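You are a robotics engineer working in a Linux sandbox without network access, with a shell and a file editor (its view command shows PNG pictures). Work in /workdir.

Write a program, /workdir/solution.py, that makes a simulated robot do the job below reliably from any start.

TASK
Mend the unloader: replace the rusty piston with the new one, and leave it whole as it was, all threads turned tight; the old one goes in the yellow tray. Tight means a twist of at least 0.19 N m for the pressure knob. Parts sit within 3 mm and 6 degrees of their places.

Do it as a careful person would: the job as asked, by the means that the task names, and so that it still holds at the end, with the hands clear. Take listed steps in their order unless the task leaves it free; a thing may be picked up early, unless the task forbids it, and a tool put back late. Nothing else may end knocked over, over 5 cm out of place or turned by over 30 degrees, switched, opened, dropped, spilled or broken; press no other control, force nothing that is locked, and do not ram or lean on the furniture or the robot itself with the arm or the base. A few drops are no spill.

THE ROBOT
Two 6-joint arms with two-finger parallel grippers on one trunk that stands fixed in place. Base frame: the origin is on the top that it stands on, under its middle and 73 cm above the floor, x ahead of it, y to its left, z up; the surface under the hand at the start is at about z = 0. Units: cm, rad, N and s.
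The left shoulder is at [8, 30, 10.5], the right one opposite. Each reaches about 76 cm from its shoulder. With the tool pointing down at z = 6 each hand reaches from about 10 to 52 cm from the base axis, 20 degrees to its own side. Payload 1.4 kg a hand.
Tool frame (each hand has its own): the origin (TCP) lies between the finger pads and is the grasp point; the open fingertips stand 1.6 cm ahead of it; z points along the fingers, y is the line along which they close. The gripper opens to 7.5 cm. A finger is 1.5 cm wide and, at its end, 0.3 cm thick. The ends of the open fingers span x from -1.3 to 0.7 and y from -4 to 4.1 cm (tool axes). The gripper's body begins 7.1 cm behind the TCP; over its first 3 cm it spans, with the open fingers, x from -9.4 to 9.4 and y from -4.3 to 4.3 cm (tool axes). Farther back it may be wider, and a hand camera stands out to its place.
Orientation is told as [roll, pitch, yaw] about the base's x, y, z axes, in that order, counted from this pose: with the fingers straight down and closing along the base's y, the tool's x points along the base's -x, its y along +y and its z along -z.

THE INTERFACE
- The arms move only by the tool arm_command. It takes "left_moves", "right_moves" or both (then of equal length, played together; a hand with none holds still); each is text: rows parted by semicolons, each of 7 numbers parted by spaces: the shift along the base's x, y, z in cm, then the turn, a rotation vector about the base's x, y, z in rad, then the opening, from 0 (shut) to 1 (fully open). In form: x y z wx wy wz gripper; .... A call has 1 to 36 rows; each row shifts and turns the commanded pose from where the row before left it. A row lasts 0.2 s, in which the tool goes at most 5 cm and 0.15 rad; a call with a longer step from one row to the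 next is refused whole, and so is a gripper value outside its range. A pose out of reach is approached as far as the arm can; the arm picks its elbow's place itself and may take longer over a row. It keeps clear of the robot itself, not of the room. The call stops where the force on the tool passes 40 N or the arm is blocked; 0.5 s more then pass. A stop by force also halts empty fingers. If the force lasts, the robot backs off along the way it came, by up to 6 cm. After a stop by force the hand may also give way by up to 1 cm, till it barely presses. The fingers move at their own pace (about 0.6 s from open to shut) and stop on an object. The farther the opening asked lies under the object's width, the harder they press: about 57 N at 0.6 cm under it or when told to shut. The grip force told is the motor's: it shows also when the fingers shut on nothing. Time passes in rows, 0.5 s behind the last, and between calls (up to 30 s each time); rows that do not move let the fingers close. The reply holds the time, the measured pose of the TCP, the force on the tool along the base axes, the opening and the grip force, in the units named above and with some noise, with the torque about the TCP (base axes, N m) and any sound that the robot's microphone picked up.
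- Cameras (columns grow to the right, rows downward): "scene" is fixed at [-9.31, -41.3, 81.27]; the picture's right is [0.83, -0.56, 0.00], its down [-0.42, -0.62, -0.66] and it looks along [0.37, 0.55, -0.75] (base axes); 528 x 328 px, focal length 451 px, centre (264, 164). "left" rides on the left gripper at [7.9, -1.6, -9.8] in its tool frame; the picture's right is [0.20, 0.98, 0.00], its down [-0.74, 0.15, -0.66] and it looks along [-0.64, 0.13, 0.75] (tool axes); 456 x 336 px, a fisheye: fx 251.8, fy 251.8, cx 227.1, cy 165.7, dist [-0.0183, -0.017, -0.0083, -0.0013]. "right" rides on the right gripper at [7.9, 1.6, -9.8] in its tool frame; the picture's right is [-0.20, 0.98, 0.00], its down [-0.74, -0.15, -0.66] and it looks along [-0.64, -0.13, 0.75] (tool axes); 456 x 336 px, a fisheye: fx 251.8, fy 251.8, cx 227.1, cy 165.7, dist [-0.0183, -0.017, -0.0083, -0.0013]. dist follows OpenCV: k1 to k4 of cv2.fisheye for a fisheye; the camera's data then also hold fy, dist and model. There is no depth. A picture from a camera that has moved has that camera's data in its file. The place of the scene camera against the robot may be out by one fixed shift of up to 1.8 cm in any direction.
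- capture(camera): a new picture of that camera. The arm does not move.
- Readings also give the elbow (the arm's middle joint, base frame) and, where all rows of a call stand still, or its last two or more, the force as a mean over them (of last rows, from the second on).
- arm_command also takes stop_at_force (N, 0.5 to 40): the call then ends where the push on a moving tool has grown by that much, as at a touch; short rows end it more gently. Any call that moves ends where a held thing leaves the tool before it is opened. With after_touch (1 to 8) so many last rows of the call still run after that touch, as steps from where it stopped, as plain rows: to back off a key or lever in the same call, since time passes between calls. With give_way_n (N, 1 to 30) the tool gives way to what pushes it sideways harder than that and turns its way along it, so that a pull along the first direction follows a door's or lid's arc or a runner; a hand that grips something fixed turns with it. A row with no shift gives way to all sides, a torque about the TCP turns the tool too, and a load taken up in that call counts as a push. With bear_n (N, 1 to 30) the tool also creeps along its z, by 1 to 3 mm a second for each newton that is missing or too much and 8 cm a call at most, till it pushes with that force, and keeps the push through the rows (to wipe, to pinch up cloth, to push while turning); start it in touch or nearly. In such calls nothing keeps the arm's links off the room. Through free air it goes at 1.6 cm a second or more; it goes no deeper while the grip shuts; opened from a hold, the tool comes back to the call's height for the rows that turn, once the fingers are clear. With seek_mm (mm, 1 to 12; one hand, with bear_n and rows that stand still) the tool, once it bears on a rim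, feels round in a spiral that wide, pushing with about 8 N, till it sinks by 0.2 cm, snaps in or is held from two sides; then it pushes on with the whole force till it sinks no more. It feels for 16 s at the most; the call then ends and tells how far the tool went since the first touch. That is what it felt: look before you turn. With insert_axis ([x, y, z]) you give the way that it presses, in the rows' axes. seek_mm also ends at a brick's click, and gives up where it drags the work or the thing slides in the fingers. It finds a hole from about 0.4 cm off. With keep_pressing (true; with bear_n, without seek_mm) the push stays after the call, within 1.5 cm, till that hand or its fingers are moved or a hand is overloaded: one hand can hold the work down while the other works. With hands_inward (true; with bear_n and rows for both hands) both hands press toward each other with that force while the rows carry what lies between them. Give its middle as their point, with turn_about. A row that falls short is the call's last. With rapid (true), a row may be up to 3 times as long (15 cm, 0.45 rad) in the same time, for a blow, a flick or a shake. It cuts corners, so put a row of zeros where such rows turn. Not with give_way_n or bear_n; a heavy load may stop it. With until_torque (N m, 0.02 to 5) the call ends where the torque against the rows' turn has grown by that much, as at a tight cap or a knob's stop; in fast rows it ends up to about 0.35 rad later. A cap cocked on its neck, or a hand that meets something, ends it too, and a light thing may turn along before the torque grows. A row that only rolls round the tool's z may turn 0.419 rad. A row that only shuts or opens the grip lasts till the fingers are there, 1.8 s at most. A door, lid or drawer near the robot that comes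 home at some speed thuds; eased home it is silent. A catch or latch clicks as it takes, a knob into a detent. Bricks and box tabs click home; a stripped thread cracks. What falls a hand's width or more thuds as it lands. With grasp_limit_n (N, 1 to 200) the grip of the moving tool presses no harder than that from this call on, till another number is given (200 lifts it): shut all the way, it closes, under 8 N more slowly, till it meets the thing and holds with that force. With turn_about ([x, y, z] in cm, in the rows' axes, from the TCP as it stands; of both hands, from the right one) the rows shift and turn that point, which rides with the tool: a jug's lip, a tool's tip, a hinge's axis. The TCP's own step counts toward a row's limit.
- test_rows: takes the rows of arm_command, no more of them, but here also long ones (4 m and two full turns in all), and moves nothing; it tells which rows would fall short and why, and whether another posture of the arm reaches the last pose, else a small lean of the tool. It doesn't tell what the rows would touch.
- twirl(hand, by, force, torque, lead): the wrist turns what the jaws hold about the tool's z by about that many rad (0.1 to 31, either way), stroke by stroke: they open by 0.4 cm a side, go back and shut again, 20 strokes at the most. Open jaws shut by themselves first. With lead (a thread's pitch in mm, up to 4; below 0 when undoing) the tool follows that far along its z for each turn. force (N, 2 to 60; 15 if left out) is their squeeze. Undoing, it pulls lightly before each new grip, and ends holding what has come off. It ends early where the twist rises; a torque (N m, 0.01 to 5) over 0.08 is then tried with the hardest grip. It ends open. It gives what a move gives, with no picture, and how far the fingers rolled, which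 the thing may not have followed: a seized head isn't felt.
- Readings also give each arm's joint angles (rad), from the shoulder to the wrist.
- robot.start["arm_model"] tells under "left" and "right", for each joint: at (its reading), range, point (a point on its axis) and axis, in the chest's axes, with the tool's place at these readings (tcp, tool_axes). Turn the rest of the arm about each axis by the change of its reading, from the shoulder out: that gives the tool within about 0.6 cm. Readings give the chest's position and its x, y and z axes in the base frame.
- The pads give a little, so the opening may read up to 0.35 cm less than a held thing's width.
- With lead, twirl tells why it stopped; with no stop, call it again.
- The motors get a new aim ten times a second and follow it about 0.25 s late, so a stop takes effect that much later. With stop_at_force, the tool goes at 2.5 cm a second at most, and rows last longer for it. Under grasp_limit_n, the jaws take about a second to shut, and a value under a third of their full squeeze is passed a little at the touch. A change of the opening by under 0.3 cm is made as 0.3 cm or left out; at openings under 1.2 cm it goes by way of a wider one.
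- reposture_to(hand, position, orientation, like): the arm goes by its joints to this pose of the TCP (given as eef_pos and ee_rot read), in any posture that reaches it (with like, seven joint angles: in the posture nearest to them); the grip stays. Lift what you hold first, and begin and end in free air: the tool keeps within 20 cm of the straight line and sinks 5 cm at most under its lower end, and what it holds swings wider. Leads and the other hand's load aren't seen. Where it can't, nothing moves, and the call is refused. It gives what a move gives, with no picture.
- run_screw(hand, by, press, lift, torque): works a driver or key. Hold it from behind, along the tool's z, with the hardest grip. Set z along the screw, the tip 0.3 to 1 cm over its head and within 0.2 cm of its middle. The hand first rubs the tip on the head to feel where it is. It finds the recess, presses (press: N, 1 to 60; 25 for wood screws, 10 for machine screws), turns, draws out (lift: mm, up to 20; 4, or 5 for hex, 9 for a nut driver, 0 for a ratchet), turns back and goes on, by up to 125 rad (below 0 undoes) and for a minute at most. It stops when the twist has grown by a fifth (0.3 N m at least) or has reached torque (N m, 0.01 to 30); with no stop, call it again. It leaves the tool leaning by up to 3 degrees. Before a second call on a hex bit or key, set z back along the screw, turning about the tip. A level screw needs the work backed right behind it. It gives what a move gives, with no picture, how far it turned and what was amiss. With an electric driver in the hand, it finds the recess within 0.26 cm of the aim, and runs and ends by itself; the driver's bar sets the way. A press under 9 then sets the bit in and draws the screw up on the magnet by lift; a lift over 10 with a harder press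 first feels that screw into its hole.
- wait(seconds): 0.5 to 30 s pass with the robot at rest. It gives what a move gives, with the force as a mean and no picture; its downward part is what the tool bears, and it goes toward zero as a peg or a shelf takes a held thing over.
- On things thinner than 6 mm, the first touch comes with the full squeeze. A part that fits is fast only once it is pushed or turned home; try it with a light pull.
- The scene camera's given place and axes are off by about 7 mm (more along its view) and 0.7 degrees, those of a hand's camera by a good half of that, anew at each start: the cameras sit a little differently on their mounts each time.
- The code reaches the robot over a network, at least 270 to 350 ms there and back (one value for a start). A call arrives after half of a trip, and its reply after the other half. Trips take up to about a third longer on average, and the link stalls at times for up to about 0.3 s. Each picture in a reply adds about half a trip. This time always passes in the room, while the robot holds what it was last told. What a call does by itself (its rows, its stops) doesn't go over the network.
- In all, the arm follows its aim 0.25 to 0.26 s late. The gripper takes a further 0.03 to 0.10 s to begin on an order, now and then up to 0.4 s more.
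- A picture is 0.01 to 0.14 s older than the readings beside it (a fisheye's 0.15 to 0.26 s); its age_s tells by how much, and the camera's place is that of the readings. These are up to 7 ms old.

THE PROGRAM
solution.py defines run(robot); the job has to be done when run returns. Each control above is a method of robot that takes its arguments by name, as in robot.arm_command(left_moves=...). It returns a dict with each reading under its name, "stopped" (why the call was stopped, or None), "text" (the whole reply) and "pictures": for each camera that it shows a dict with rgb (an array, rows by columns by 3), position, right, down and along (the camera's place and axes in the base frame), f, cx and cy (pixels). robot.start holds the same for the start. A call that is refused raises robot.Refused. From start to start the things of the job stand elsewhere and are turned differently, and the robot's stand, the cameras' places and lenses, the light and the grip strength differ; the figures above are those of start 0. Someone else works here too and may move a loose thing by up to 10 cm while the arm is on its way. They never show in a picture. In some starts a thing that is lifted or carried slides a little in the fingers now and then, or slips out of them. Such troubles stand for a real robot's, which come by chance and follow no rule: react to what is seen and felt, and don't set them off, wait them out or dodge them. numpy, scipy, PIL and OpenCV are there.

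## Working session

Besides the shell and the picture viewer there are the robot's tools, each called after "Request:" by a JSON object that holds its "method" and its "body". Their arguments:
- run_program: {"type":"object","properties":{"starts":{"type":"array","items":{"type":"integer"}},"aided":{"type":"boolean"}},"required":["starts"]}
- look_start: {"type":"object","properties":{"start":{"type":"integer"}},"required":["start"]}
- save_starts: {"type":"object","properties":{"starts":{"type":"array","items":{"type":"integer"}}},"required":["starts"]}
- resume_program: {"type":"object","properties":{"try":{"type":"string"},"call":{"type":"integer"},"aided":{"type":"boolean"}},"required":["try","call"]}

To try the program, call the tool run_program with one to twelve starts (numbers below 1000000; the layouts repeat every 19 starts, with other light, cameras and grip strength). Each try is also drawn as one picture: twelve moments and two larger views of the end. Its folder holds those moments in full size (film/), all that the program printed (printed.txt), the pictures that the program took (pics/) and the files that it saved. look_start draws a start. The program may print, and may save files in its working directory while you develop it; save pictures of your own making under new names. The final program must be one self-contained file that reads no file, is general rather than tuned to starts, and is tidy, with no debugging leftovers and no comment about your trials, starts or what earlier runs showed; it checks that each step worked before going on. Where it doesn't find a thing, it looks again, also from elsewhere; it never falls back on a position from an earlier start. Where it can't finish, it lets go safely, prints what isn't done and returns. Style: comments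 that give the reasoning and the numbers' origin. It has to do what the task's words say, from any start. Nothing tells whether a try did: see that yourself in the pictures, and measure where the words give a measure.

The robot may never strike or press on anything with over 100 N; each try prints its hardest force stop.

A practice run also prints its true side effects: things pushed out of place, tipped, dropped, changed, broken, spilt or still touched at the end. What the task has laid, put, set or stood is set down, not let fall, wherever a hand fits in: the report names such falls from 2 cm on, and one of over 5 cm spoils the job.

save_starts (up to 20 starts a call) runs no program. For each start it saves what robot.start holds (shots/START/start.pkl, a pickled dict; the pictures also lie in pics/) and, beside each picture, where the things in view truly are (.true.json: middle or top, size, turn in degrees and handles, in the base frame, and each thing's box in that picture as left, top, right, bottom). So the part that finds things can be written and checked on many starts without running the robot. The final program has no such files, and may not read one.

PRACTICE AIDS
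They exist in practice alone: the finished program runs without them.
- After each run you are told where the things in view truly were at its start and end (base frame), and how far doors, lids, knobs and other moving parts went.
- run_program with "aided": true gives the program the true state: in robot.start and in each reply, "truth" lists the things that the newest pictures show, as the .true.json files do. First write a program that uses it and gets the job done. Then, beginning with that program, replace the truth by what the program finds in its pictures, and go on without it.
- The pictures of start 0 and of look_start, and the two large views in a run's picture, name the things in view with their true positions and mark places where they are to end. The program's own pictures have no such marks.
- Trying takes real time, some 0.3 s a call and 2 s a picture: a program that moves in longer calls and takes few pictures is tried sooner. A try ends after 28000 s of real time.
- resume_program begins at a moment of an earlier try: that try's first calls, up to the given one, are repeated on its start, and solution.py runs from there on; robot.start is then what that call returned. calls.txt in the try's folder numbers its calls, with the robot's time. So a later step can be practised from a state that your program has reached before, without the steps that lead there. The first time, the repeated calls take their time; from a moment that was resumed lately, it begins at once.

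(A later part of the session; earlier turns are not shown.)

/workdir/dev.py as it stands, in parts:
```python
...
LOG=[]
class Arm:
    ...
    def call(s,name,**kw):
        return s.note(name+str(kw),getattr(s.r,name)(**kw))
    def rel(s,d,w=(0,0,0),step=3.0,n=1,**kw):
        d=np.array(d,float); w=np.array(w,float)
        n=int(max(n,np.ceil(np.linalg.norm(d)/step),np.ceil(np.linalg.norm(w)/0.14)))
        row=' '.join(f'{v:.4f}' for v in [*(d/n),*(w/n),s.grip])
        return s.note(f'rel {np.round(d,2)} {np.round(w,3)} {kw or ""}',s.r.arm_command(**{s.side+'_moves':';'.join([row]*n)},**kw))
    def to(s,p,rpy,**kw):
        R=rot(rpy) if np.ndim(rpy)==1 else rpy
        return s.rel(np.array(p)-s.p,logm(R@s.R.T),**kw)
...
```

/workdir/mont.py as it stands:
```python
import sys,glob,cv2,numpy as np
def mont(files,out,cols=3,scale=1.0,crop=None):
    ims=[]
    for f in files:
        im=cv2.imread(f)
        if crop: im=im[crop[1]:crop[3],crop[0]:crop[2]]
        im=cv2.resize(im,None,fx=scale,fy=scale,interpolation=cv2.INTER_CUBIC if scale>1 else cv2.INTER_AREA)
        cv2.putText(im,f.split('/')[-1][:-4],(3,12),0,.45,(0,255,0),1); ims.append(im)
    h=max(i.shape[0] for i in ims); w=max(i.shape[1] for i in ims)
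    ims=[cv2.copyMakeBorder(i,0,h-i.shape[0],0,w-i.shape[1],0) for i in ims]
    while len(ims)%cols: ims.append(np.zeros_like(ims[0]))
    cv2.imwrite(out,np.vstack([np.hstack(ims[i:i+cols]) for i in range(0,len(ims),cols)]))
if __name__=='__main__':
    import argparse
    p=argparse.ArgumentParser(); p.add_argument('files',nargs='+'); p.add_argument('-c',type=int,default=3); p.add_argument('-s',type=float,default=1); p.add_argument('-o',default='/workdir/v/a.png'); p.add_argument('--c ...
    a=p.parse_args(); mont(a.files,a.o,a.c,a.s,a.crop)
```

View /workdir/v/a.png

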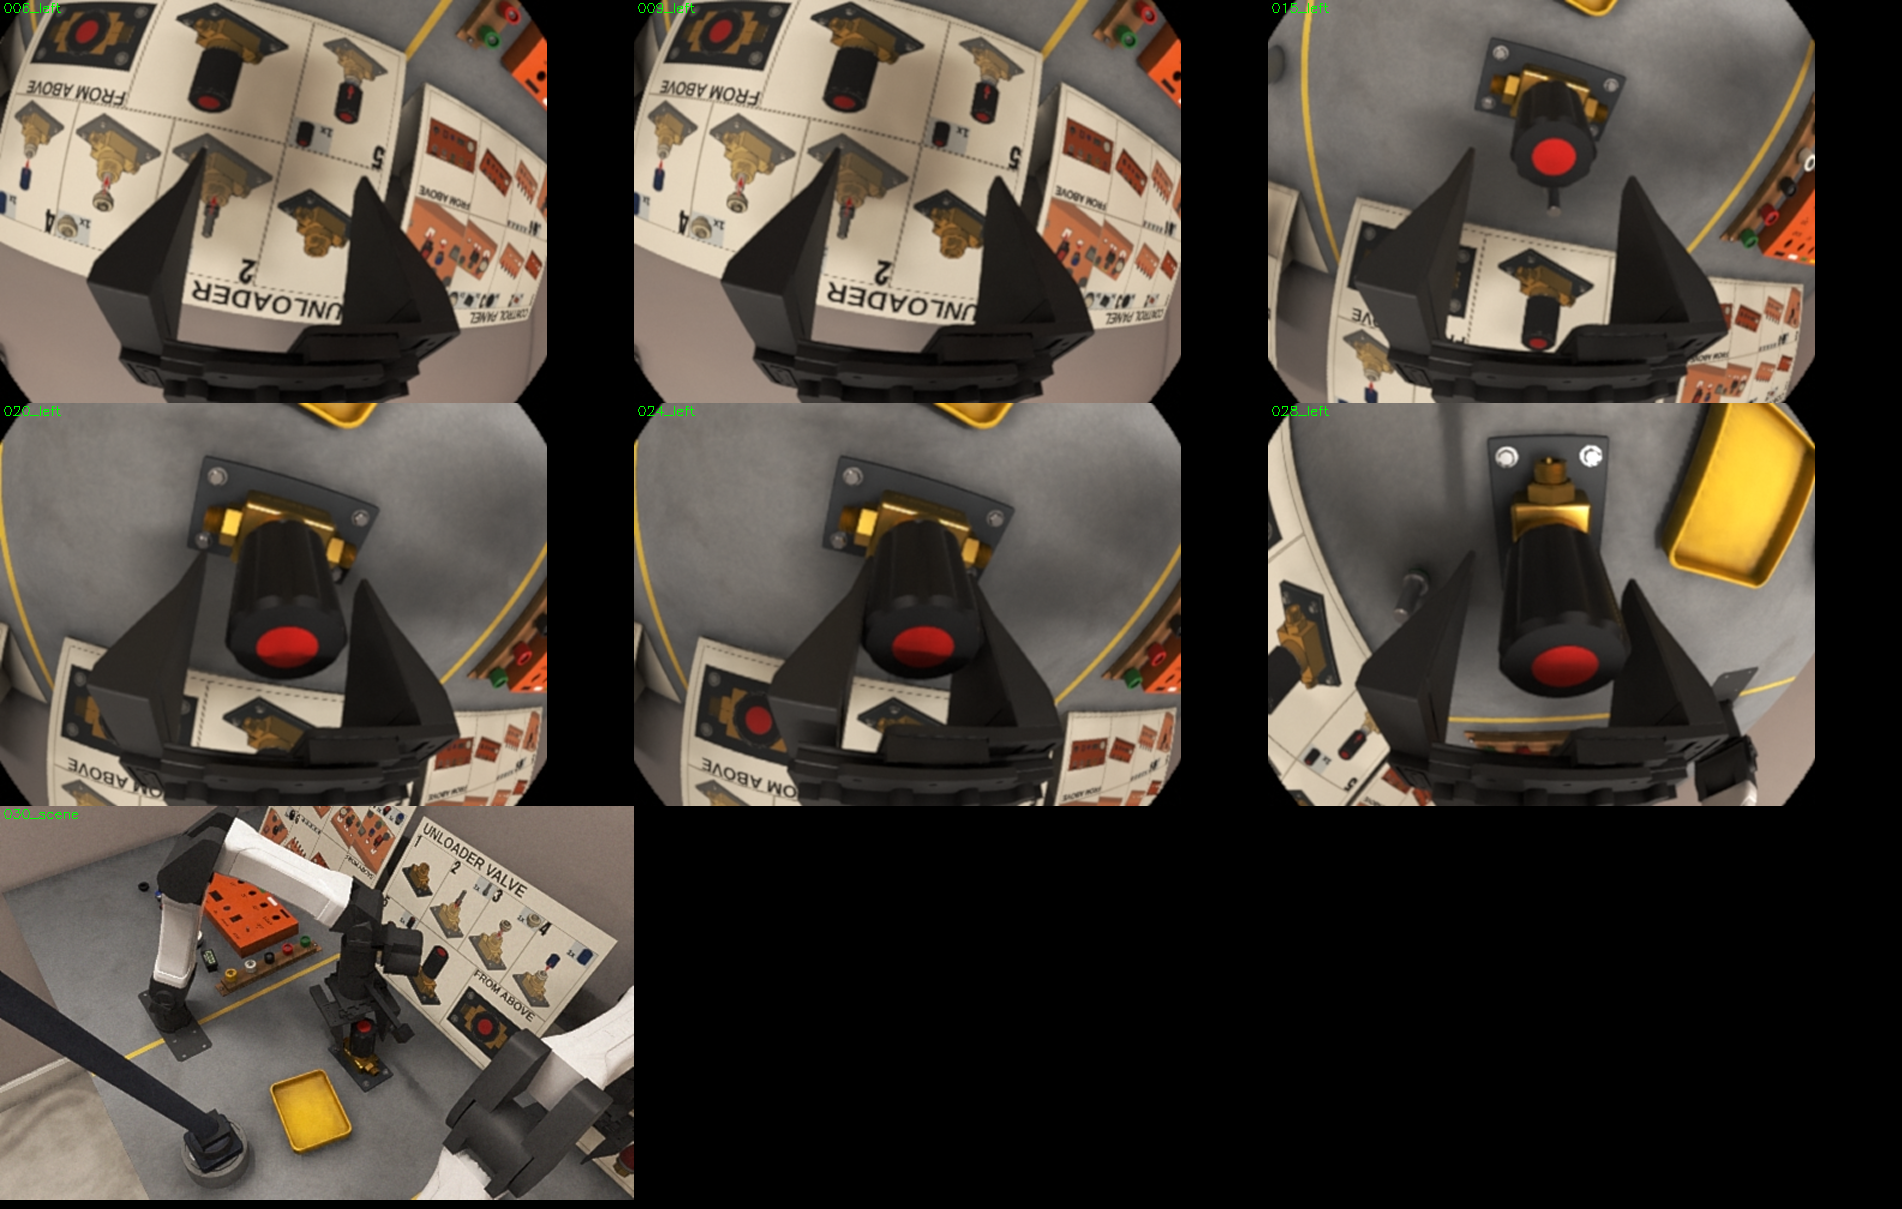

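```bash
cd /workdir; cat > cam.py <<'E'
import numpy as np, cv2, pickle
from kin import *
class Cam:
    def __init__(s,pic):
        s.rgb=np.asarray(pic['rgb']); s.f=pic['f']; s.fy=pic.get('fy',s.f); s.cx=pic['cx']; s.cy=pic['cy']
        s.dist=np.array(pic['dist']) if pic.get('model')=='fisheye' else None
        s.p=np.array(pic['position'],float)
        s.R=Rot.from_matrix(np.array([pic['right'],pic['down'],pic['along']]).T).as_matrix()
    def moved(s,p,R):
        import copy; c=copy.copy(s); c.p=p; c.R=R; return c
    def proj(s,P):
        v=(np.asarray(P,float)-s.p)@s.R
        if s.dist is None: k=1/v[...,2]
        else:
            r=np.hypot(v[...,0],v[...,1])+1e-12; t=np.arctan2(r,v[...,2]); t2=t*t; d=s.dist
            k=t*(1+t2*(d[0]+t2*(d[1]+t2*(d[2]+t2*d[3]))))/r
        return np.stack([s.cx+s.f*k*v[...,0],s.cy+s.fy*k*v[...,1]],-1)
    def ray(s,uv):
        uv=np.asarray(uv,float); x=(uv[...,0]-s.cx)/s.f; y=(uv[...,1]-s.cy)/s.fy
        if s.dist is None: v=np.stack([x,y,np.ones_like(x)],-1)
        else:
            r=np.hypot(x,y)+1e-12; t=r.copy(); d=s.dist
            for _ in range(8):
                t2=t*t; t=r/(1+t2*(d[0]+t2*(d[1]+t2*(d[2]+t2*d[3]))))
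            v=np.stack([x/r*np.sin(t),y/r*np.sin(t),np.cos(t)],-1)
        return (v/np.linalg.norm(v,axis=-1,keepdims=True))@s.R.T
    def hit(s,uv,z):
        d=s.ray(uv); return s.p+d*((z-s.p[2])/d[...,2])[...,None]
    def ortho(s,c,half,z,res=.025):
        g=np.arange(-half,half,res)+res/2
        X,Y=np.meshgrid(g,g,indexing='ij')
        uv=s.proj(np.stack([c[0]-X,c[1]-Y,np.full_like(X,z)],-1)).astype(np.float32)
        return cv2.remap(s.rgb,uv[...,0],uv[...,1],cv2.INTER_CUBIC)
def pics(run):
    L=pickle.load(open(run+'/log.pkl','rb')); out=[]; last=None
    for i,(tag,o) in enumerate(L):
        if 'time' in o: last=o
        for k,v in o['pictures'].items(): out.append((i+1,k,Cam(v),last,o.get('truth')))
    return out
def show(ims,cols=3,out='/workdir/v/a.png'):
    ims=[np.ascontiguousarray(i if i.ndim==3 else np.dstack([i]*3)) for i in ims]
    h=max(i.shape[0] for i in ims); w=max(i.shape[1] for i in ims)
    ims=[cv2.copyMakeBorder(i,0,h-i.shape[0],0,w-i.shape[1],0) for i in ims]
    while len(ims)%cols: ims.append(np.zeros_like(ims[0]))
    cv2.imwrite(out,np.vstack([np.hstack(ims[i:i+cols]) for i in range(0,len(ims),cols)])[...,::-1])
E
python3 -c "
from cam import *
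P=[p for p in pics('runs/004_start0')+pics('runs/005_start0') if p[1]=='left']
ims=[]
for i in [2,3,4,5,12,14]:
    c=P[i][2]; im=c.ortho((29.5,2),7,0.4,.028)
    im=(255*(im/255.)**.7).astype(np.uint8)
    for k in range(-6,7,1):
        for j in range(-6,7,1):
            cv2.circle(im,(int(250+k/.028),int(250+j/.028)),1,(0,255,0) if k and j else (255,0,255),-1)
    ims.append(im)
show(ims)
"
```

```text
(no output)
```

View /workdir/v/a.png

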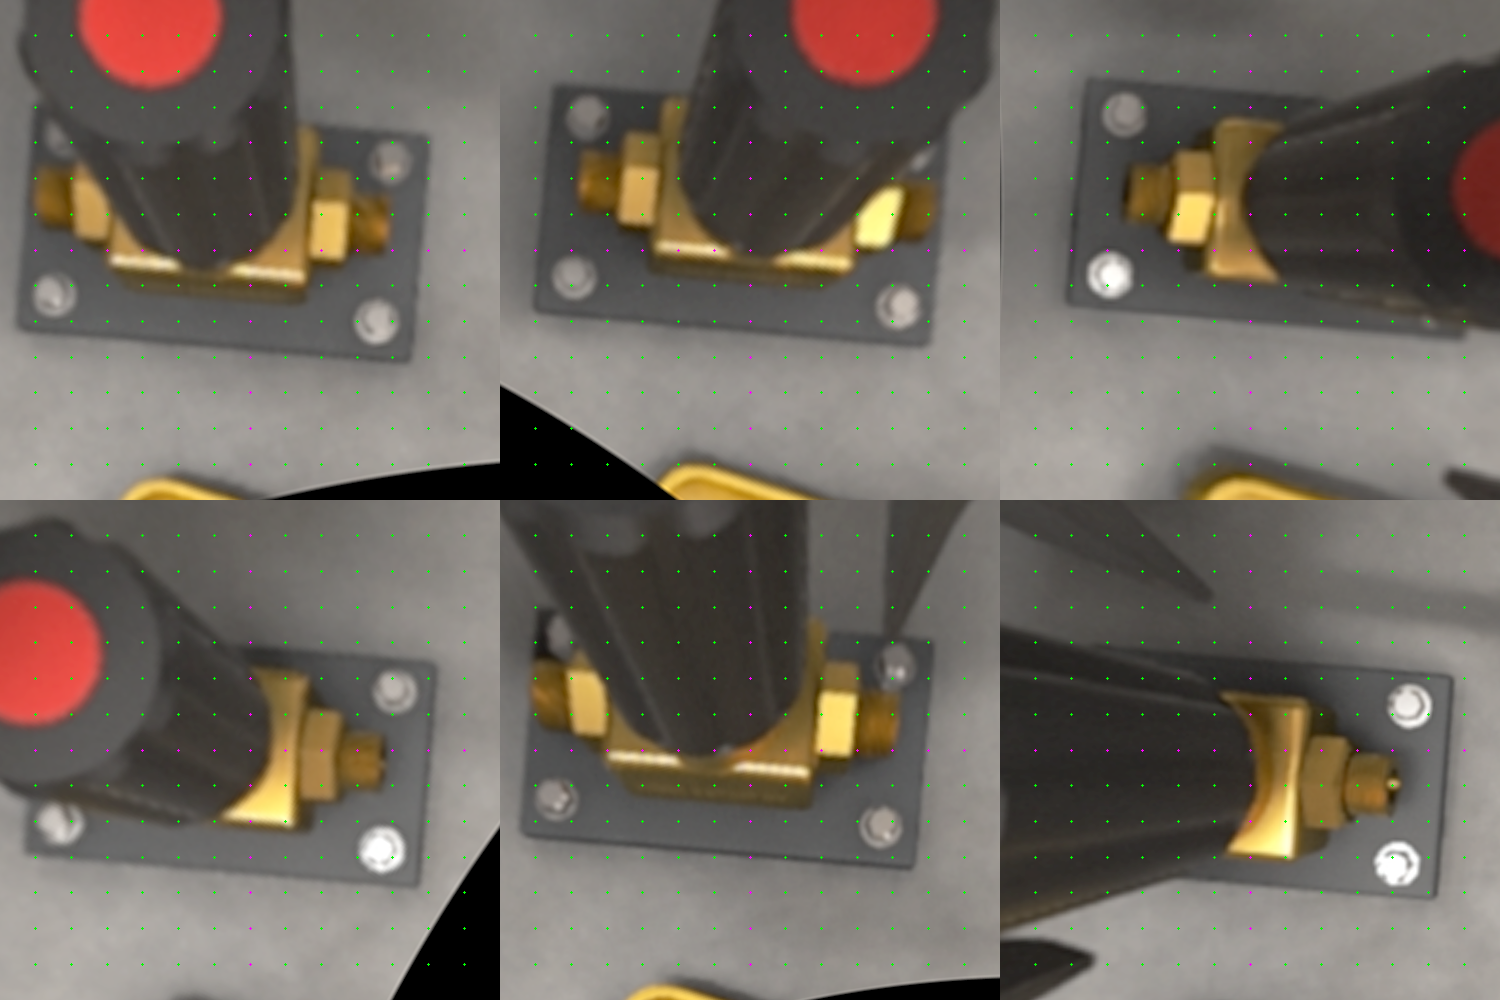

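```bash
cd /workdir; cat >> dev.py <<'E'
def truth(a,cam='scene'):
    o=a.r.capture(camera=cam); LOG.append(('cap',o))
    T={t['name']:t for t in o['truth'] if 'centre' in t and abs(t['centre'][1])<27.5 and t['name'] not in('leaflet','yellow tray') and 'spray' not in t['name']}
    print(len(LOG),'  TRUTH',[(n,t['centre'],t['yaw'],t['tilt']) for n,t in T.items()]); return T
E
cat > solution.py <<'E'
import sys; sys.path.insert(0,'/workdir')
from dev import *
@quiet
def run(robot):
    a=Arm(robot,'left')
    a.to([33,25,15],[0,-.1,0])
    a.to([29.5,2,13.6],[0,0,0]); a.to([29.5,2,13.6],[0,0,-2.0])
    z=7.0
    a.to([29.5,2,z],[0,0,-2.0])
    for k in range(6):
        a.to([29.5,2,z],[0,0,-2.0])
        a.grip=0; a.rel([0,0,0],grasp_limit_n=200)
        for j in range(4):
            a.rel([0,0,0.015],[0,0,.75])
        T=truth(a,'left')
        a.rel([0,0,.4]); T=truth(a,'left')
        if T['pressure knob']['centre'][2]>9: break
        a.rel([0,0,-.4])
        a.grip=.8; a.rel([0,0,0]); a.rel([0,0,0],[0,0,-3.0])
        z=7+T['pressure knob']['centre'][2]-7.4
E
```

```text
(no output)
```

Request:
{"method": "run_program", "body": {"starts": [0], "aided": true}}

```text
start 0: the program ran to its end; ended at 130 s after 76 calls; force stops 0; side effects: none; picture: runs/006_start0/film.png
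truly, at the start (base frame, cm): new piston middle [38.5, 5.2, 2.2], turned -63.0 degrees; pressure knob middle [29.5, 2.0, 7.4], turned -90.0 degrees; scrap top [16.3, -1.6, 0.4], turned 167.0 degrees; green spray tip middle [37.3, 31.5, 2.1], turned -90.0 degrees; red spray tip middle [32.9, 31.5, 2.1], turned -90.0 degrees; nozzle cone middle [30.5, -28.0, 3.4], turned -90.0 degrees; rotor middle [33.5, -36.0, 1.9], turned -90.0 degrees; black spray tip middle [28.5, 31.5, 2.1], turned -90.0 degrees; white spray tip middle [24.1, 31.5, 2.1], turned -90.0 degrees; gauze filter middle [24.5, -36.0, 1.3], turned -90.0 degrees; yellow spray tip middle [19.7, 31.5, 2.1], turned -90.0 degrees; nozzle inlet body middle [30.5, -47.0, 2.2], turned -90.0 degrees; control panel middle [32.0, 51.5, 2.3], turned -90.0 degrees; leaflet middle [57.9, -47.0, 13.3], turned -90.0 degrees; hour meter middle [18.5, 39.0, 1.3], turned -102.0 degrees; leaflet middle [57.9, 51.5, 13.3], turned -90.0 degrees
truly, at the end (base frame, cm): new piston middle [38.5, 5.2, 2.2], turned -63.0 degrees; pressure knob middle [29.5, 2.0, 7.8], turned -153.0 degrees; scrap top [16.3, -1.6, 0.4], turned 167.0 degrees; nozzle cone middle [30.5, -28.0, 3.4], turned -90.0 degrees; rotor middle [33.5, -36.0, 1.9], turned -90.0 degrees; yellow tray middle [16.3, -1.6, 1.1], turned 167.0 degrees; gauze filter middle [24.5, -36.0, 1.3], turned -90.0 degrees; nozzle inlet body middle [30.5, -47.0, 2.2], turned -90.0 degrees; leaflet middle [57.9, -47.0, 13.3], turned -90.0 degrees; leaflet middle [55.7, 5.2, 13.3], turned -90.0 degrees; black spray tip middle [28.5, 31.5, 2.1], turned -90.0 degrees; red spray tip middle [32.9, 31.5, 2.1], turned -90.0 degrees; white spray tip middle [24.1, 31.5, 2.1],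 turned -90.0 degrees; green spray tip middle [37.3, 31.5, 2.1], turned -90.0 degrees; yellow spray tip middle [19.7, 31.5, 2.1], turned -90.0 degrees; hour meter middle [18.5, 39.0, 1.3], turned -102.0 degrees
```

```bash
cd /workdir; cat runs/006_start0/out.txt | cut -c1-230
```

```text
1 rel [-6.71 -4.68  3.59] [ 0.005 -0.123  0.   ]  t 1.4 [33.08, 25.06, 14.88] [-0.002, -0.099, -0.005] F [2.7, 0.8, 1.5] T [0.0, 0.04, -0.05] op 7.5 0.1  
2 rel [ -3.58 -23.06  -1.28] [0.002 0.099 0.005]  t 3.8 [29.37, 2.15, 13.84] [0.0, -0.004, 0.0] F [-2.1, 2.9, -1.9] T [0.02, 0.0, -0.05] op 7.5 0.0  
3 rel [ 0.13 -0.15 -0.24] [ 0.004  0.003 -2.   ]  t 7.6 [29.71, 1.83, 13.28] [-0.003, 0.011, -1.988] F [1.3, -2.2, 1.3] T [-0.01, 0.06, 0.05] op 7.5 0.1  
4 rel [-0.21  0.17 -6.28] [-0.011  0.002 -0.012]  t 9.0 [29.53, 2.02, 7.22] [0.009, -0.003, -1.997] F [2.2, -3.3, 1.2] T [0.04, 0.01, 0.04] op 7.5 0.1  
5 rel [-0.03 -0.02 -0.22] [ 0.006  0.007 -0.003]  t 10.0 [29.43, 1.94, 7.14] [0.005, -0.003, -2.007] F [-1.2, 1.6, -0.4] T [0.01, -0.01, -0.04] op 7.5 0.1  
6 rel [0. 0. 0.] [0. 0. 0.] {'grasp_limit_n': 200} t 11.7 [29.89, 1.75, 7.15] [0.023, -0.002, -2.014] F [-0.1, 1.2, 0.7] T [-0.24, -0.22, -0.03] op 4.4 56.6  
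7 rel [0.   0.   0.02] [0.   0.   0.75]  t 13.7 [29.69, 1.96, 7.11] [0.024, -0.009, -1.274] F [2.5, -1.4, 0.3] T [-0.08, -0.05, -0.03] op 4.4 56.5  
8 rel [0.   0.   0.02] [0.   0.   0.75]  t 15.7 [29.44, 2.08, 7.03] [0.021, -0.016, -0.524] F [-2.7, 5.4, -0.3] T [-0.3, -0.16, -0.08] op 4.4 56.2  
9 rel [0.   0.   0.02] [0.   0.   0.75]  t 17.7 [29.22, 1.87, 7.0] [0.003, -0.012, 0.232] F [1.9, -5.0, 2.2] T [0.71, 0.12, -0.02] op 4.4 56.5  
10 rel [0.   0.   0.02] [0.   0.   0.75]  t 19.8 [29.2, 1.6, 6.97] [-0.007, -0.002, 0.976] F [3.2, -5.8, 1.9] T [0.49, 0.31, -0.09] op 4.4 56.9  
11   TRUTH [('new piston', [38.5, 5.2, 2.2], -63.0, 0), ('pressure knob', [29.5, 2.0, 7.5], 81.0, 0)]
12 rel [0.  0.  0.4] [0. 0. 0.]  t 21.3 [29.17, 1.64, 6.97] [-0.005, 0.0, 0.978] F [-0.4, -1.0, -1.6] T [0.2, 0.07, -0.1] op 4.4 56.6  
13   TRUTH [('new piston', [38.5, 5.2, 2.2], -63.0, 0), ('pressure knob', [29.5, 2.0, 7.5], 81.0, 0)]
14 rel [ 0.   0.  -0.4] [0. 0. 0.]  t 22.7 [29.2, 1.6, 6.97] [-0.007, 0.0, 0.978] F [3.2, -3.8, 1.2] T [0.15, 0.08, -0.07] op 4.4 56.0  
15 rel [0. 0. 0.] [0. 0. 0.]  t 23.9 [29.28, 1.95, 6.84] [0.0, -0.003, 0.984] F [-0.4, -0.7, 0.2] T [0.0, -0.03, -0.02] op 5.99 0.1  
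16 rel [0. 0. 0.] [ 0.  0. -3.]  t 29.1 [29.33, 2.03, 6.84] [-0.007, 0.0, -2.009] F [-1.6, 2.8, -0.8] T [-0.01, 0.04, 0.07] op 5.99 0.1  
17 rel [ 0.17 -0.03  0.26] [-0.003 -0.006  0.009]  t 30.1 [29.46, 1.99, 6.96] [-0.002, 0.0, -2.007] F [-0.3, -0.5, -0.7] T [-0.02, 0.02, 0.01] op 5.99 0.0  
18 rel [0. 0. 0.] [0. 0. 0.] {'grasp_limit_n': 200} t 31.9 [29.96, 1.76, 6.96] [0.021, -0.002, -2.004] F [0.6, -0.6, -0.3] T [0.12, -0.06, -0.02] op 4.4 56.9  
19 rel [0.   0.   0.02] [0.   0.   0.75]  t 33.9 [29.73, 1.97, 6.94] [0.019, -0.002, -1.271] F [3.5, -2.2, -0.3] T [0.16, 0.09, -0.06] op 4.4 56.9  
20 rel [0.   0.   0.02] [0.   0.   0.75]  t 35.9 [29.46, 2.05, 6.9] [0.016, 0.0, -0.522] F [2.7, -2.4, 0.4] T [0.08, 0.19, -0.05] op 4.4 56.6  
21 rel [0.   0.   0.02] [0.   0.   0.75]  t 37.9 [29.25, 1.91, 6.83] [0.012, 0.009, 0.222] F [0.6, 0.1, -0.9] T [-0.58, -0.39, -0.1] op 4.4 56.8  
22 rel [0.   0.   0.02] [0.   0.   0.75]  t 39.9 [29.21, 1.64, 6.8] [0.007, 0.005, 0.97] F [-0.9, -2.2, -0.8] T [-0.18, -0.56, -0.05] op 4.4 56.9  
23   TRUTH [('new piston', [38.5, 5.2, 2.2], -63.0, 0), ('pressure knob', [29.5, 2.0, 7.5], -110.0, 0)]
24 rel [0.  0.  0.4] [0. 0. 0.]  t 41.4 [29.15, 1.69, 6.8] [0.01, 0.004, 0.97] F [-1.9, 0.4, -3.5] T [-0.28, -0.39, -0.03] op 4.4 57.0  
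25   TRUTH [('new piston', [38.5, 5.2, 2.2], -63.0, 0), ('pressure knob', [29.5, 2.0, 7.5], -110.0, 0)]
26 rel [ 0.   0.  -0.4] [0. 0. 0.]  t 42.8 [29.2, 1.63, 6.76] [0.007, 0.006, 0.97] F [1.4, -0.7, -0.5] T [-0.21, -0.32, -0.06] op 4.4 57.2  
27 rel [0. 0. 0.] [0. 0. 0.]  t 44.0 [29.22, 1.68, 6.93] [0.012, 0.004, 0.981] F [-0.1, -0.6, -0.4] T [-0.02, 0.0, -0.03] op 5.99 0.0  
28 rel [0. 0. 0.] [ 0.  0. -3.]  t 49.2 [29.51, 2.01, 7.05] [0.002, -0.002, -2.007] F [-1.5, 3.6, -0.8] T [-0.05, -0.05, 0.04] op 5.99 0.1  
29 rel [-0.01 -0.01  0.05] [0.003 0.001 0.007]  t 50.2 [29.54, 2.04, 7.18] [0.0, -0.002, -2.005] F [-1.5, 2.6, -0.5] T [0.02, -0.01, -0.01] op 5.99 0.0  
30 rel [0. 0. 0.] [0. 0. 0.] {'grasp_limit_n': 200} t 52.0 [29.93, 1.82, 7.22] [0.016, 0.0, -2.002] F [0.9, 0.8, -0.1] T [-0.03, -0.07, 0.0] op 4.42 56.7  
31 rel [0.   0.   0.02] [0.   0.   0.75]  t 54.0 [29.71, 2.15, 7.18] [0.014, 0.007, -1.257] F [-2.5, 3.8, 0.2] T [-0.06, -0.3, -0.1] op 4.42 56.8  
32 rel [0.   0.   0.02] [0.   0.   0.75]  t 56.0 [29.39, 2.12, 7.1] [0.014, 0.005, -0.516] F [-1.4, 2.6, -0.9] T [-0.07, -0.1, -0.12] op 4.42 56.3  
33 rel [0.   0.   0.02] [0.   0.   0.75]  t 58.0 [29.15, 1.91, 7.08] [0.009, 0.012, 0.222] F [0.0, -0.3, -0.1] T [-0.65, -0.35, -0.06] op 4.42 57.1  
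34 rel [0.   0.   0.02] [0.   0.   0.75]  t 60.0 [29.17, 1.56, 7.02] [0.004, 0.009, 0.965] F [-1.1, -1.4, 0.1] T [-0.44, -0.79, -0.05] op 4.42 57.0  
35   TRUTH [('new piston', [38.5, 5.2, 2.2], -63.0, 0), ('pressure knob', [29.5, 2.0, 7.6], 60.0, 0)]
36 rel [0.  0.  0.4] [0. 0. 0.]  t 61.4 [29.13, 1.6, 7.04] [0.007, 0.007, 0.965] F [-2.8, 0.6, -2.9] T [-0.33, -0.43, -0.08] op 4.42 57.0  
37   TRUTH [('new piston', [38.5, 5.2, 2.2], -63.0, 0), ('pressure knob', [29.5, 2.0, 7.6], 60.0, 0)]
38 rel [ 0.   0.  -0.4] [0. 0. 0.]  t 62.9 [29.17, 1.55, 7.02] [0.005, 0.007, 0.965] F [0.0, -0.8, 0.1] T [-0.2, -0.31, -0.07] op 4.42 57.3  
39 rel [0. 0. 0.] [0. 0. 0.]  t 64.1 [29.24, 1.55, 7.04] [0.004, 0.007, 0.983] F [0.6, -1.5, -1.0] T [-0.05, -0.01, -0.03] op 6.02 0.0  
40 rel [0. 0. 0.] [ 0.  0. -3.]  t 69.5 [29.63, 2.03, 6.98] [-0.004, -0.002, -2.0] F [-1.7, 1.8, -0.9] T [0.0, -0.04, 0.04] op 6.02 0.0  
41 rel [-0.13 -0.03  0.22] [ 0.    -0.004  0.   ]  t 70.5 [29.43, 1.96, 7.18] [0.002, -0.002, -2.004] F [0.7, 0.1, -0.3] T [0.02, 0.0, 0.02] op 6.02 0.1  
42 rel [0. 0. 0.] [0. 0. 0.] {'grasp_limit_n': 200} t 72.2 [29.86, 1.71, 7.2] [0.028, 0.002, -2.002] F [2.2, -1.1, -0.3] T [-0.01, -0.12, 0.02] op 4.42 57.1  
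43 rel [0.   0.   0.02] [0.   0.   0.75]  t 74.2 [29.75, 2.03, 7.12] [0.026, 0.0, -1.267] F [-3.1, 4.2, -0.1] T [-0.07, -0.12, -0.05] op 4.42 56.5  
44 rel [0.   0.   0.02] [0.   0.   0.75]  t 76.2 [29.46, 2.04, 7.1] [0.022, 0.002, -0.518] F [0.4, -0.9, 0.4] T [-0.13, -0.16, -0.08] op 4.4 56.7  
45 rel [0.   0.   0.02] [0.   0.   0.75]  t 78.3 [29.27, 1.93, 7.04] [0.017, 0.004, 0.223] F [2.4, -2.8, 0.5] T [-0.25, -0.32, -0.09] op 4.4 56.4  
46 rel [0.   0.   0.02] [0.   0.   0.75]  t 80.3 [29.23, 1.67, 7.0] [0.009, 0.002, 0.967] F [-0.2, -2.6, -0.4] T [-0.14, -0.5, -0.03] op 4.42 57.0  
47   TRUTH [('new piston', [38.5, 5.2, 2.2], -63.0, 0), ('pressure knob', [29.5, 2.0, 7.7], -130.0, 0)]
48 rel [0.  0.  0.4] [0. 0. 0.]  t 82.1 [29.19, 1.67, 7.02] [0.011, 0.002, 0.967] F [2.0, -2.0, -1.5] T [-0.53, -0.58, -0.12] op 4.42 56.5  
49   TRUTH [('new piston', [38.5, 5.2, 2.2], -63.0, 0), ('pressure knob', [29.5, 2.0, 7.7], -130.0, 0)]
50 rel [ 0.   0.  -0.4] [0. 0. 0.]  t 83.6 [29.23, 1.66, 6.98] [0.011, 0.002, 0.967] F [-0.7, -1.4, -0.2] T [-0.4, -0.62, -0.04] op 4.42 57.3  
51 rel [0. 0. 0.] [0. 0. 0.]  t 84.8 [29.2, 1.88, 7.18] [0.016, 0.0, 0.981] F [0.0, -0.3, -0.2] T [-0.02, 0.0, -0.04] op 6.02 0.1  
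52 rel [0. 0. 0.] [ 0.  0. -3.]  t 90.0 [29.45, 2.0, 7.25] [0.0, 0.005, -2.005] F [2.3, -4.0, 0.7] T [0.01, 0.02, 0.02] op 6.02 0.0  
53 rel [0.05 0.   0.05] [-0.005  0.002  0.005]  t 91.0 [29.44, 2.0, 7.3] [0.002, 0.0, -2.004] F [0.1, -1.1, -1.6] T [0.01, 0.0, 0.01] op 6.02 0.0  
54 rel [0. 0. 0.] [0. 0. 0.] {'grasp_limit_n': 200} t 92.7 [29.82, 1.63, 7.3] [0.026, -0.007, -2.004] F [1.1, -0.6, 0.3] T [0.04, 0.0, 0.05] op 4.42 56.6  
55 rel [0.   0.   0.02] [0.   0.   0.75]  t 94.7 [29.78, 1.89, 7.28] [0.025, -0.005, -1.269] F [0.9, -1.1, 0.8] T [0.11, -0.08, -0.05] op 4.4 56.1  
56 rel [0.   0.   0.02] [0.   0.   0.75]  t 96.7 [29.56, 2.01, 7.24] [0.019, -0.005, -0.517] F [2.7, -2.0, -0.3] T [-0.02, -0.21, -0.07] op 4.4 56.3  
57 rel [0.   0.   0.02] [0.   0.   0.75]  t 98.7 [29.32, 1.9, 7.14] [0.015, -0.002, 0.232] F [2.1, -0.2, -0.3] T [-0.38, 0.02, -0.06] op 4.4 56.8  
58 rel [0.   0.   0.02] [0.   0.   0.75]  t 100.7 [29.26, 1.73, 7.1] [0.011, -0.002, 0.969] F [-0.3, -0.4, -1.0] T [-0.48, -0.67, -0.06] op 4.42 56.7  
59   TRUTH [('new piston', [38.5, 5.2, 2.2], -63.0, 0), ('pressure knob', [29.5, 2.0, 7.8], 38.0, 0)]
60 rel [0.  0.  0.4] [0. 0. 0.]  t 102.1 [29.24, 1.79, 7.11] [0.014, -0.002, 0.968] F [-1.6, 0.7, -3.3] T [-0.36, -0.51, -0.02] op 4.42 57.1  
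61   TRUTH [('new piston', [38.5, 5.2, 2.2], -63.0, 0), ('pressure knob', [29.5, 2.0, 7.8], 38.0, 0)]
62 rel [ 0.   0.  -0.4] [0. 0. 0.]  t 103.6 [29.3, 1.73, 7.08] [0.01, -0.002, 0.971] F [0.0, -1.5, 0.3] T [-0.16, -0.23, 0.02] op 4.42 56.5  
63 rel [0. 0. 0.] [0. 0. 0.]  t 104.8 [29.26, 1.83, 7.1] [0.016, -0.002, 0.984] F [0.1, 0.5, -0.9] T [0.0, -0.03, 0.0] op 6.02 0.2  
64 rel [0. 0. 0.] [ 0.  0. -3.]  t 110.0 [29.45, 1.88, 7.38] [0.004, -0.004, -2.004] F [3.8, -3.2, 0.1] T [0.03, 0.09, 0.02] op 6.02 0.1  
65 rel [0.05 0.12 0.02] [0.005 0.002 0.004]  t 111.0 [29.44, 2.11, 7.32] [0.002, 0.0, -2.002] F [0.0, -0.3, -0.8] T [0.01, -0.03, 0.0] op 6.02 0.0  
66 rel [0. 0. 0.] [0. 0. 0.] {'grasp_limit_n': 200} t 112.7 [29.89, 1.79, 7.35] [0.025, 0.0, -2.002] F [0.8, -1.0, 0.0] T [0.0, -0.03, 0.04] op 4.42 57.0  
67 rel [0.   0.   0.02] [0.   0.   0.75]  t 114.7 [29.75, 2.13, 7.29] [0.019, 0.002, -1.265] F [-3.1, 5.0, -0.5] T [-0.04, -0.31, -0.08] op 4.42 56.9  
68 rel [0.   0.   0.02] [0.   0.   0.75]  t 116.7 [29.44, 2.07, 7.25] [0.017, 0.003, -0.518] F [0.8, 1.3, -0.1] T [0.05, 0.12, -0.07] op 4.42 56.6  
69 rel [0.   0.   0.02] [0.   0.   0.75]  t 118.7 [29.21, 1.94, 7.21] [0.012, 0.005, 0.226] F [-0.5, -1.0, 0.4] T [-0.21, -0.23, -0.04] op 4.42 57.1  
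70 rel [0.   0.   0.02] [0.   0.   0.75]  t 120.7 [29.19, 1.64, 7.16] [0.005, 0.01, 0.958] F [-2.8, -0.1, 0.1] T [-0.55, -0.82, -0.04] op 4.42 56.9  
71   TRUTH [('new piston', [38.5, 5.2, 2.2], -63.0, 0), ('pressure knob', [29.5, 2.0, 7.8], -154.0, 0)]
72 rel [0.  0.  0.4] [0. 0. 0.]  t 122.4 [29.21, 1.65, 7.19] [0.005, 0.009, 0.963] F [0.9, -3.3, -0.3] T [-0.32, -0.49, -0.08] op 4.42 56.8  
73   TRUTH [('new piston', [38.5, 5.2, 2.2], -63.0, 0), ('pressure knob', [29.5, 2.0, 7.8], -153.0, 0)]
74 rel [ 0.   0.  -0.4] [0. 0. 0.]  t 123.8 [29.21, 1.63, 7.15] [0.005, 0.009, 0.965] F [-1.7, -0.2, -0.8] T [-0.23, -0.41, -0.05] op 4.42 56.8  
75 rel [0. 0. 0.] [0. 0. 0.]  t 125.0 [29.18, 1.76, 7.16] [0.012, 0.007, 0.983] F [-0.8, -0.7, -0.1] T [-0.05, 0.03, -0.08] op 6.02 0.0  
76 rel [0. 0. 0.] [ 0.  0. -3.]  t 130.2 [29.42, 2.08, 7.46] [0.002, 0.003, -2.0] F [1.7, -2.4, 0.7] T [0.0, -0.01, 0.01] op 6.02 0.1  
```

```bash
cd /workdir; cat > solution.py <<'E'
import sys; sys.path.insert(0,'/workdir')
from dev import *
@quiet
def run(robot):
    a=Arm(robot,'left',.8)
    a.to([29.5,2,7.3],[0,0,-1.0])
    for k in range(3):
        o=a.call('twirl',hand='left',by=-12,force=25,lead=-1.5)
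        T=truth(a,'left')
        if o['left_opening']<5: break
    print(o['text'])
E
```

```text
(no output)
```

Request:
{"method": "resume_program", "body": {"try": "runs/006_start0", "call": 76, "aided": true}}

```text
start 0: the program ran to its end; ended at 342 s after 7 calls; force stops 0; side effects: none; picture: runs/007_start0/film.png
truly, at the start (base frame, cm): new piston middle [38.5, 5.2, 2.2], turned -63.0 degrees; pressure knob middle [29.5, 2.0, 7.4], turned -90.0 degrees; scrap top [16.3, -1.6, 0.4], turned 167.0 degrees; green spray tip middle [37.3, 31.5, 2.1], turned -90.0 degrees; red spray tip middle [32.9, 31.5, 2.1], turned -90.0 degrees; nozzle cone middle [30.5, -28.0, 3.4], turned -90.0 degrees; rotor middle [33.5, -36.0, 1.9], turned -90.0 degrees; black spray tip middle [28.5, 31.5, 2.1], turned -90.0 degrees; white spray tip middle [24.1, 31.5, 2.1], turned -90.0 degrees; gauze filter middle [24.5, -36.0, 1.3], turned -90.0 degrees; yellow spray tip middle [19.7, 31.5, 2.1], turned -90.0 degrees; nozzle inlet body middle [30.5, -47.0, 2.2], turned -90.0 degrees; control panel middle [32.0, 51.5, 2.3], turned -90.0 degrees; leaflet middle [57.9, -47.0, 13.3], turned -90.0 degrees; hour meter middle [18.5, 39.0, 1.3], turned -102.0 degrees; leaflet middle [57.9, 51.5, 13.3], turned -90.0 degrees
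truly, at the end (base frame, cm): new piston middle [38.5, 5.2, 2.2], turned -63.0 degrees; pressure knob middle [29.5, 2.0, 7.9], turned -12.0 degrees; scrap top [16.3, -1.6, 0.4], turned 167.0 degrees; nozzle cone middle [30.5, -28.0, 3.4], turned -90.0 degrees; rotor middle [33.5, -36.0, 1.9], turned -90.0 degrees; yellow tray middle [16.3, -1.6, 1.1], turned 167.0 degrees; gauze filter middle [24.5, -36.0, 1.3], turned -90.0 degrees; nozzle inlet body middle [30.5, -47.0, 2.2], turned -90.0 degrees; leaflet middle [57.9, -47.0, 13.3], turned -90.0 degrees; leaflet middle [55.7, 5.2, 13.3], turned -90.0 degrees; black spray tip middle [28.5, 31.5, 2.1], turned -90.0 degrees; red spray tip middle [32.9, 31.5, 2.1], turned -90.0 degrees; white spray tip middle [24.1, 31.5, 2.1], turned -90.0 degrees; green spray tip middle [37.3, 31.5, 2.1], turned -90.0 degrees; yellow spray tip middle [19.7, 31.5, 2.1], turned -90.0 degrees; hour meter middle [18.5, 39.0, 1.3], turned -102.0 degrees
```

```bash
cd /workdir; cat $(ls -d runs/*|tail -1)/out.txt | grep -v '^right\|^chest\|^left_' | cut -c1-400
```

```text
1 rel [ 0.07 -0.09 -0.14] [-0.004  0.001  1.   ]  t 132.6 [29.43, 1.95, 7.4] [0.004, -0.005, -1.016] F [-0.9, 1.5, -0.6] T [0.03, 0.02, -0.05] op 6.02 0.0  
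2 twirl{'hand': 'left', 'by': -12, 'force': 25, 'lead': -1.5} t 208.4 [29.26, 1.95, 6.51] [-0.009, 0.002, 1.253] F [0.7, -1.2, 0.8] T [0.02, 0.01, -0.01] op 7.45 0.1  {'fingers rolled': -2.513, 'strokes': 5}
3   TRUTH [('new piston', [38.5, 5.2, 2.2], -63.0, 0), ('pressure knob', [29.5, 2.0, 7.9], -13.0, 0)]
4 twirl{'hand': 'left', 'by': -12, 'force': 25, 'lead': -1.5} t 274.6 [29.43, 2.2, 5.23] [0.005, 0.004, 1.269] F [0.5, -0.5, 0.1] T [0.03, 0.02, -0.12] op 7.5 0.1  {'fingers rolled': -0.052, 'strokes': 3}
5   TRUTH [('new piston', [38.5, 5.2, 2.2], -63.0, 0), ('pressure knob', [29.5, 2.0, 7.9], -12.0, 0)]
6 twirl{'hand': 'left', 'by': -12, 'force': 25, 'lead': -1.5} t 341.2 [29.47, 2.59, 4.65] [0.01, 0.007, 1.281] F [0.0, 0.6, 0.0] T [0.03, 0.01, -0.11] op 7.48 0.0  {'fingers rolled': -0.052, 'strokes': 3}
7   TRUTH [('new piston', [38.5, 5.2, 2.2], -63.0, 0), ('pressure knob', [29.5, 2.0, 7.9], -12.0, 0)]
time: 341.2
fingers rolled: -0.052
strokes: 3
```

```bash
cd /workdir
cat > solution.py <<'E'
import sys; sys.path.insert(0,'/workdir')
from dev import *
@quiet
def run(robot):
    a=Arm(robot,'left',.8)
    z=7.4
    for k in range(6):
        a.to([29.85,1.75,z],[0,0,-2.0])
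        a.grip=0; a.rel([0,0,0],grasp_limit_n=200)
        a.rel([-.3,0,0.3],[0,0,3])
        a.rel([0,0,.7]); T=truth(a,'left')
        if T['pressure knob']['centre'][2]>8.4: break
        a.rel([0,0,-.7])
        a.grip=.8; a.rel([0,0,0]); a.rel([0,0,0],[0,0,-3.0])
    a.rel([0,0,2]); truth(a,'left'); a.rel([0,0,2]); truth(a,'left');a.rel([0,0,2]); truth(a,'left'); truth(a,'scene')
E
```

```text
(no output)
```

Request:
{"method": "resume_program", "body": {"try": "runs/006_start0", "call": 76, "aided": true}}

```text
start 0: the program ran to its end; ended at 178 s after 28 calls; force stops 0; side effects: ul knob is still touched; picture: runs/008_start0/film.png
truly, at the start (base frame, cm): new piston middle [38.5, 5.2, 2.2], turned -63.0 degrees; pressure knob middle [29.5, 2.0, 7.4], turned -90.0 degrees; scrap top [16.3, -1.6, 0.4], turned 167.0 degrees; green spray tip middle [37.3, 31.5, 2.1], turned -90.0 degrees; red spray tip middle [32.9, 31.5, 2.1], turned -90.0 degrees; nozzle cone middle [30.5, -28.0, 3.4], turned -90.0 degrees; rotor middle [33.5, -36.0, 1.9], turned -90.0 degrees; black spray tip middle [28.5, 31.5, 2.1], turned -90.0 degrees; white spray tip middle [24.1, 31.5, 2.1], turned -90.0 degrees; gauze filter middle [24.5, -36.0, 1.3], turned -90.0 degrees; yellow spray tip middle [19.7, 31.5, 2.1], turned -90.0 degrees; nozzle inlet body middle [30.5, -47.0, 2.2], turned -90.0 degrees; control panel middle [32.0, 51.5, 2.3], turned -90.0 degrees; leaflet middle [57.9, -47.0, 13.3], turned -90.0 degrees; hour meter middle [18.5, 39.0, 1.3], turned -102.0 degrees; leaflet middle [57.9, 51.5, 13.3], turned -90.0 degrees
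truly, at the end (base frame, cm): new piston middle [38.5, 5.2, 2.2], turned -63.0 degrees; piston guide middle [29.5, 2.0, 5.9], turned -90.0 degrees; blue spring middle [29.5, 2.0, 8.1], turned -90.0 degrees; pressure knob middle [29.9, 1.8, 15.1], turned 1.0 degrees; scrap top [16.3, -1.6, 0.4], turned 167.0 degrees; nozzle cone middle [30.5, -28.0, 3.4], turned -90.0 degrees; rotor middle [33.5, -36.0, 1.9], turned -90.0 degrees; yellow tray middle [16.3, -1.6, 1.1], turned 167.0 degrees; gauze filter middle [24.5, -36.0, 1.3], turned -90.0 degrees; nozzle inlet body middle [30.5, -47.0, 2.2], turned -90.0 degrees; leaflet middle [57.9, -47.0, 13.3], turned -90.0 degrees; leaflet middle [55.7, 5.2, 13.3], turned -90.0 degrees; black spray tip middle [28.5, 31.5, 2.1], turned -90.0 degrees; red spray tip middle [32.9, 31.5, 2.1], turned -90.0 degrees; white spray tip middle [24.1, 31.5, 2.1], turned -90.0 degrees; green spray tip middle [37.3, 31.5, 2.1], turned -90.0 degrees
```

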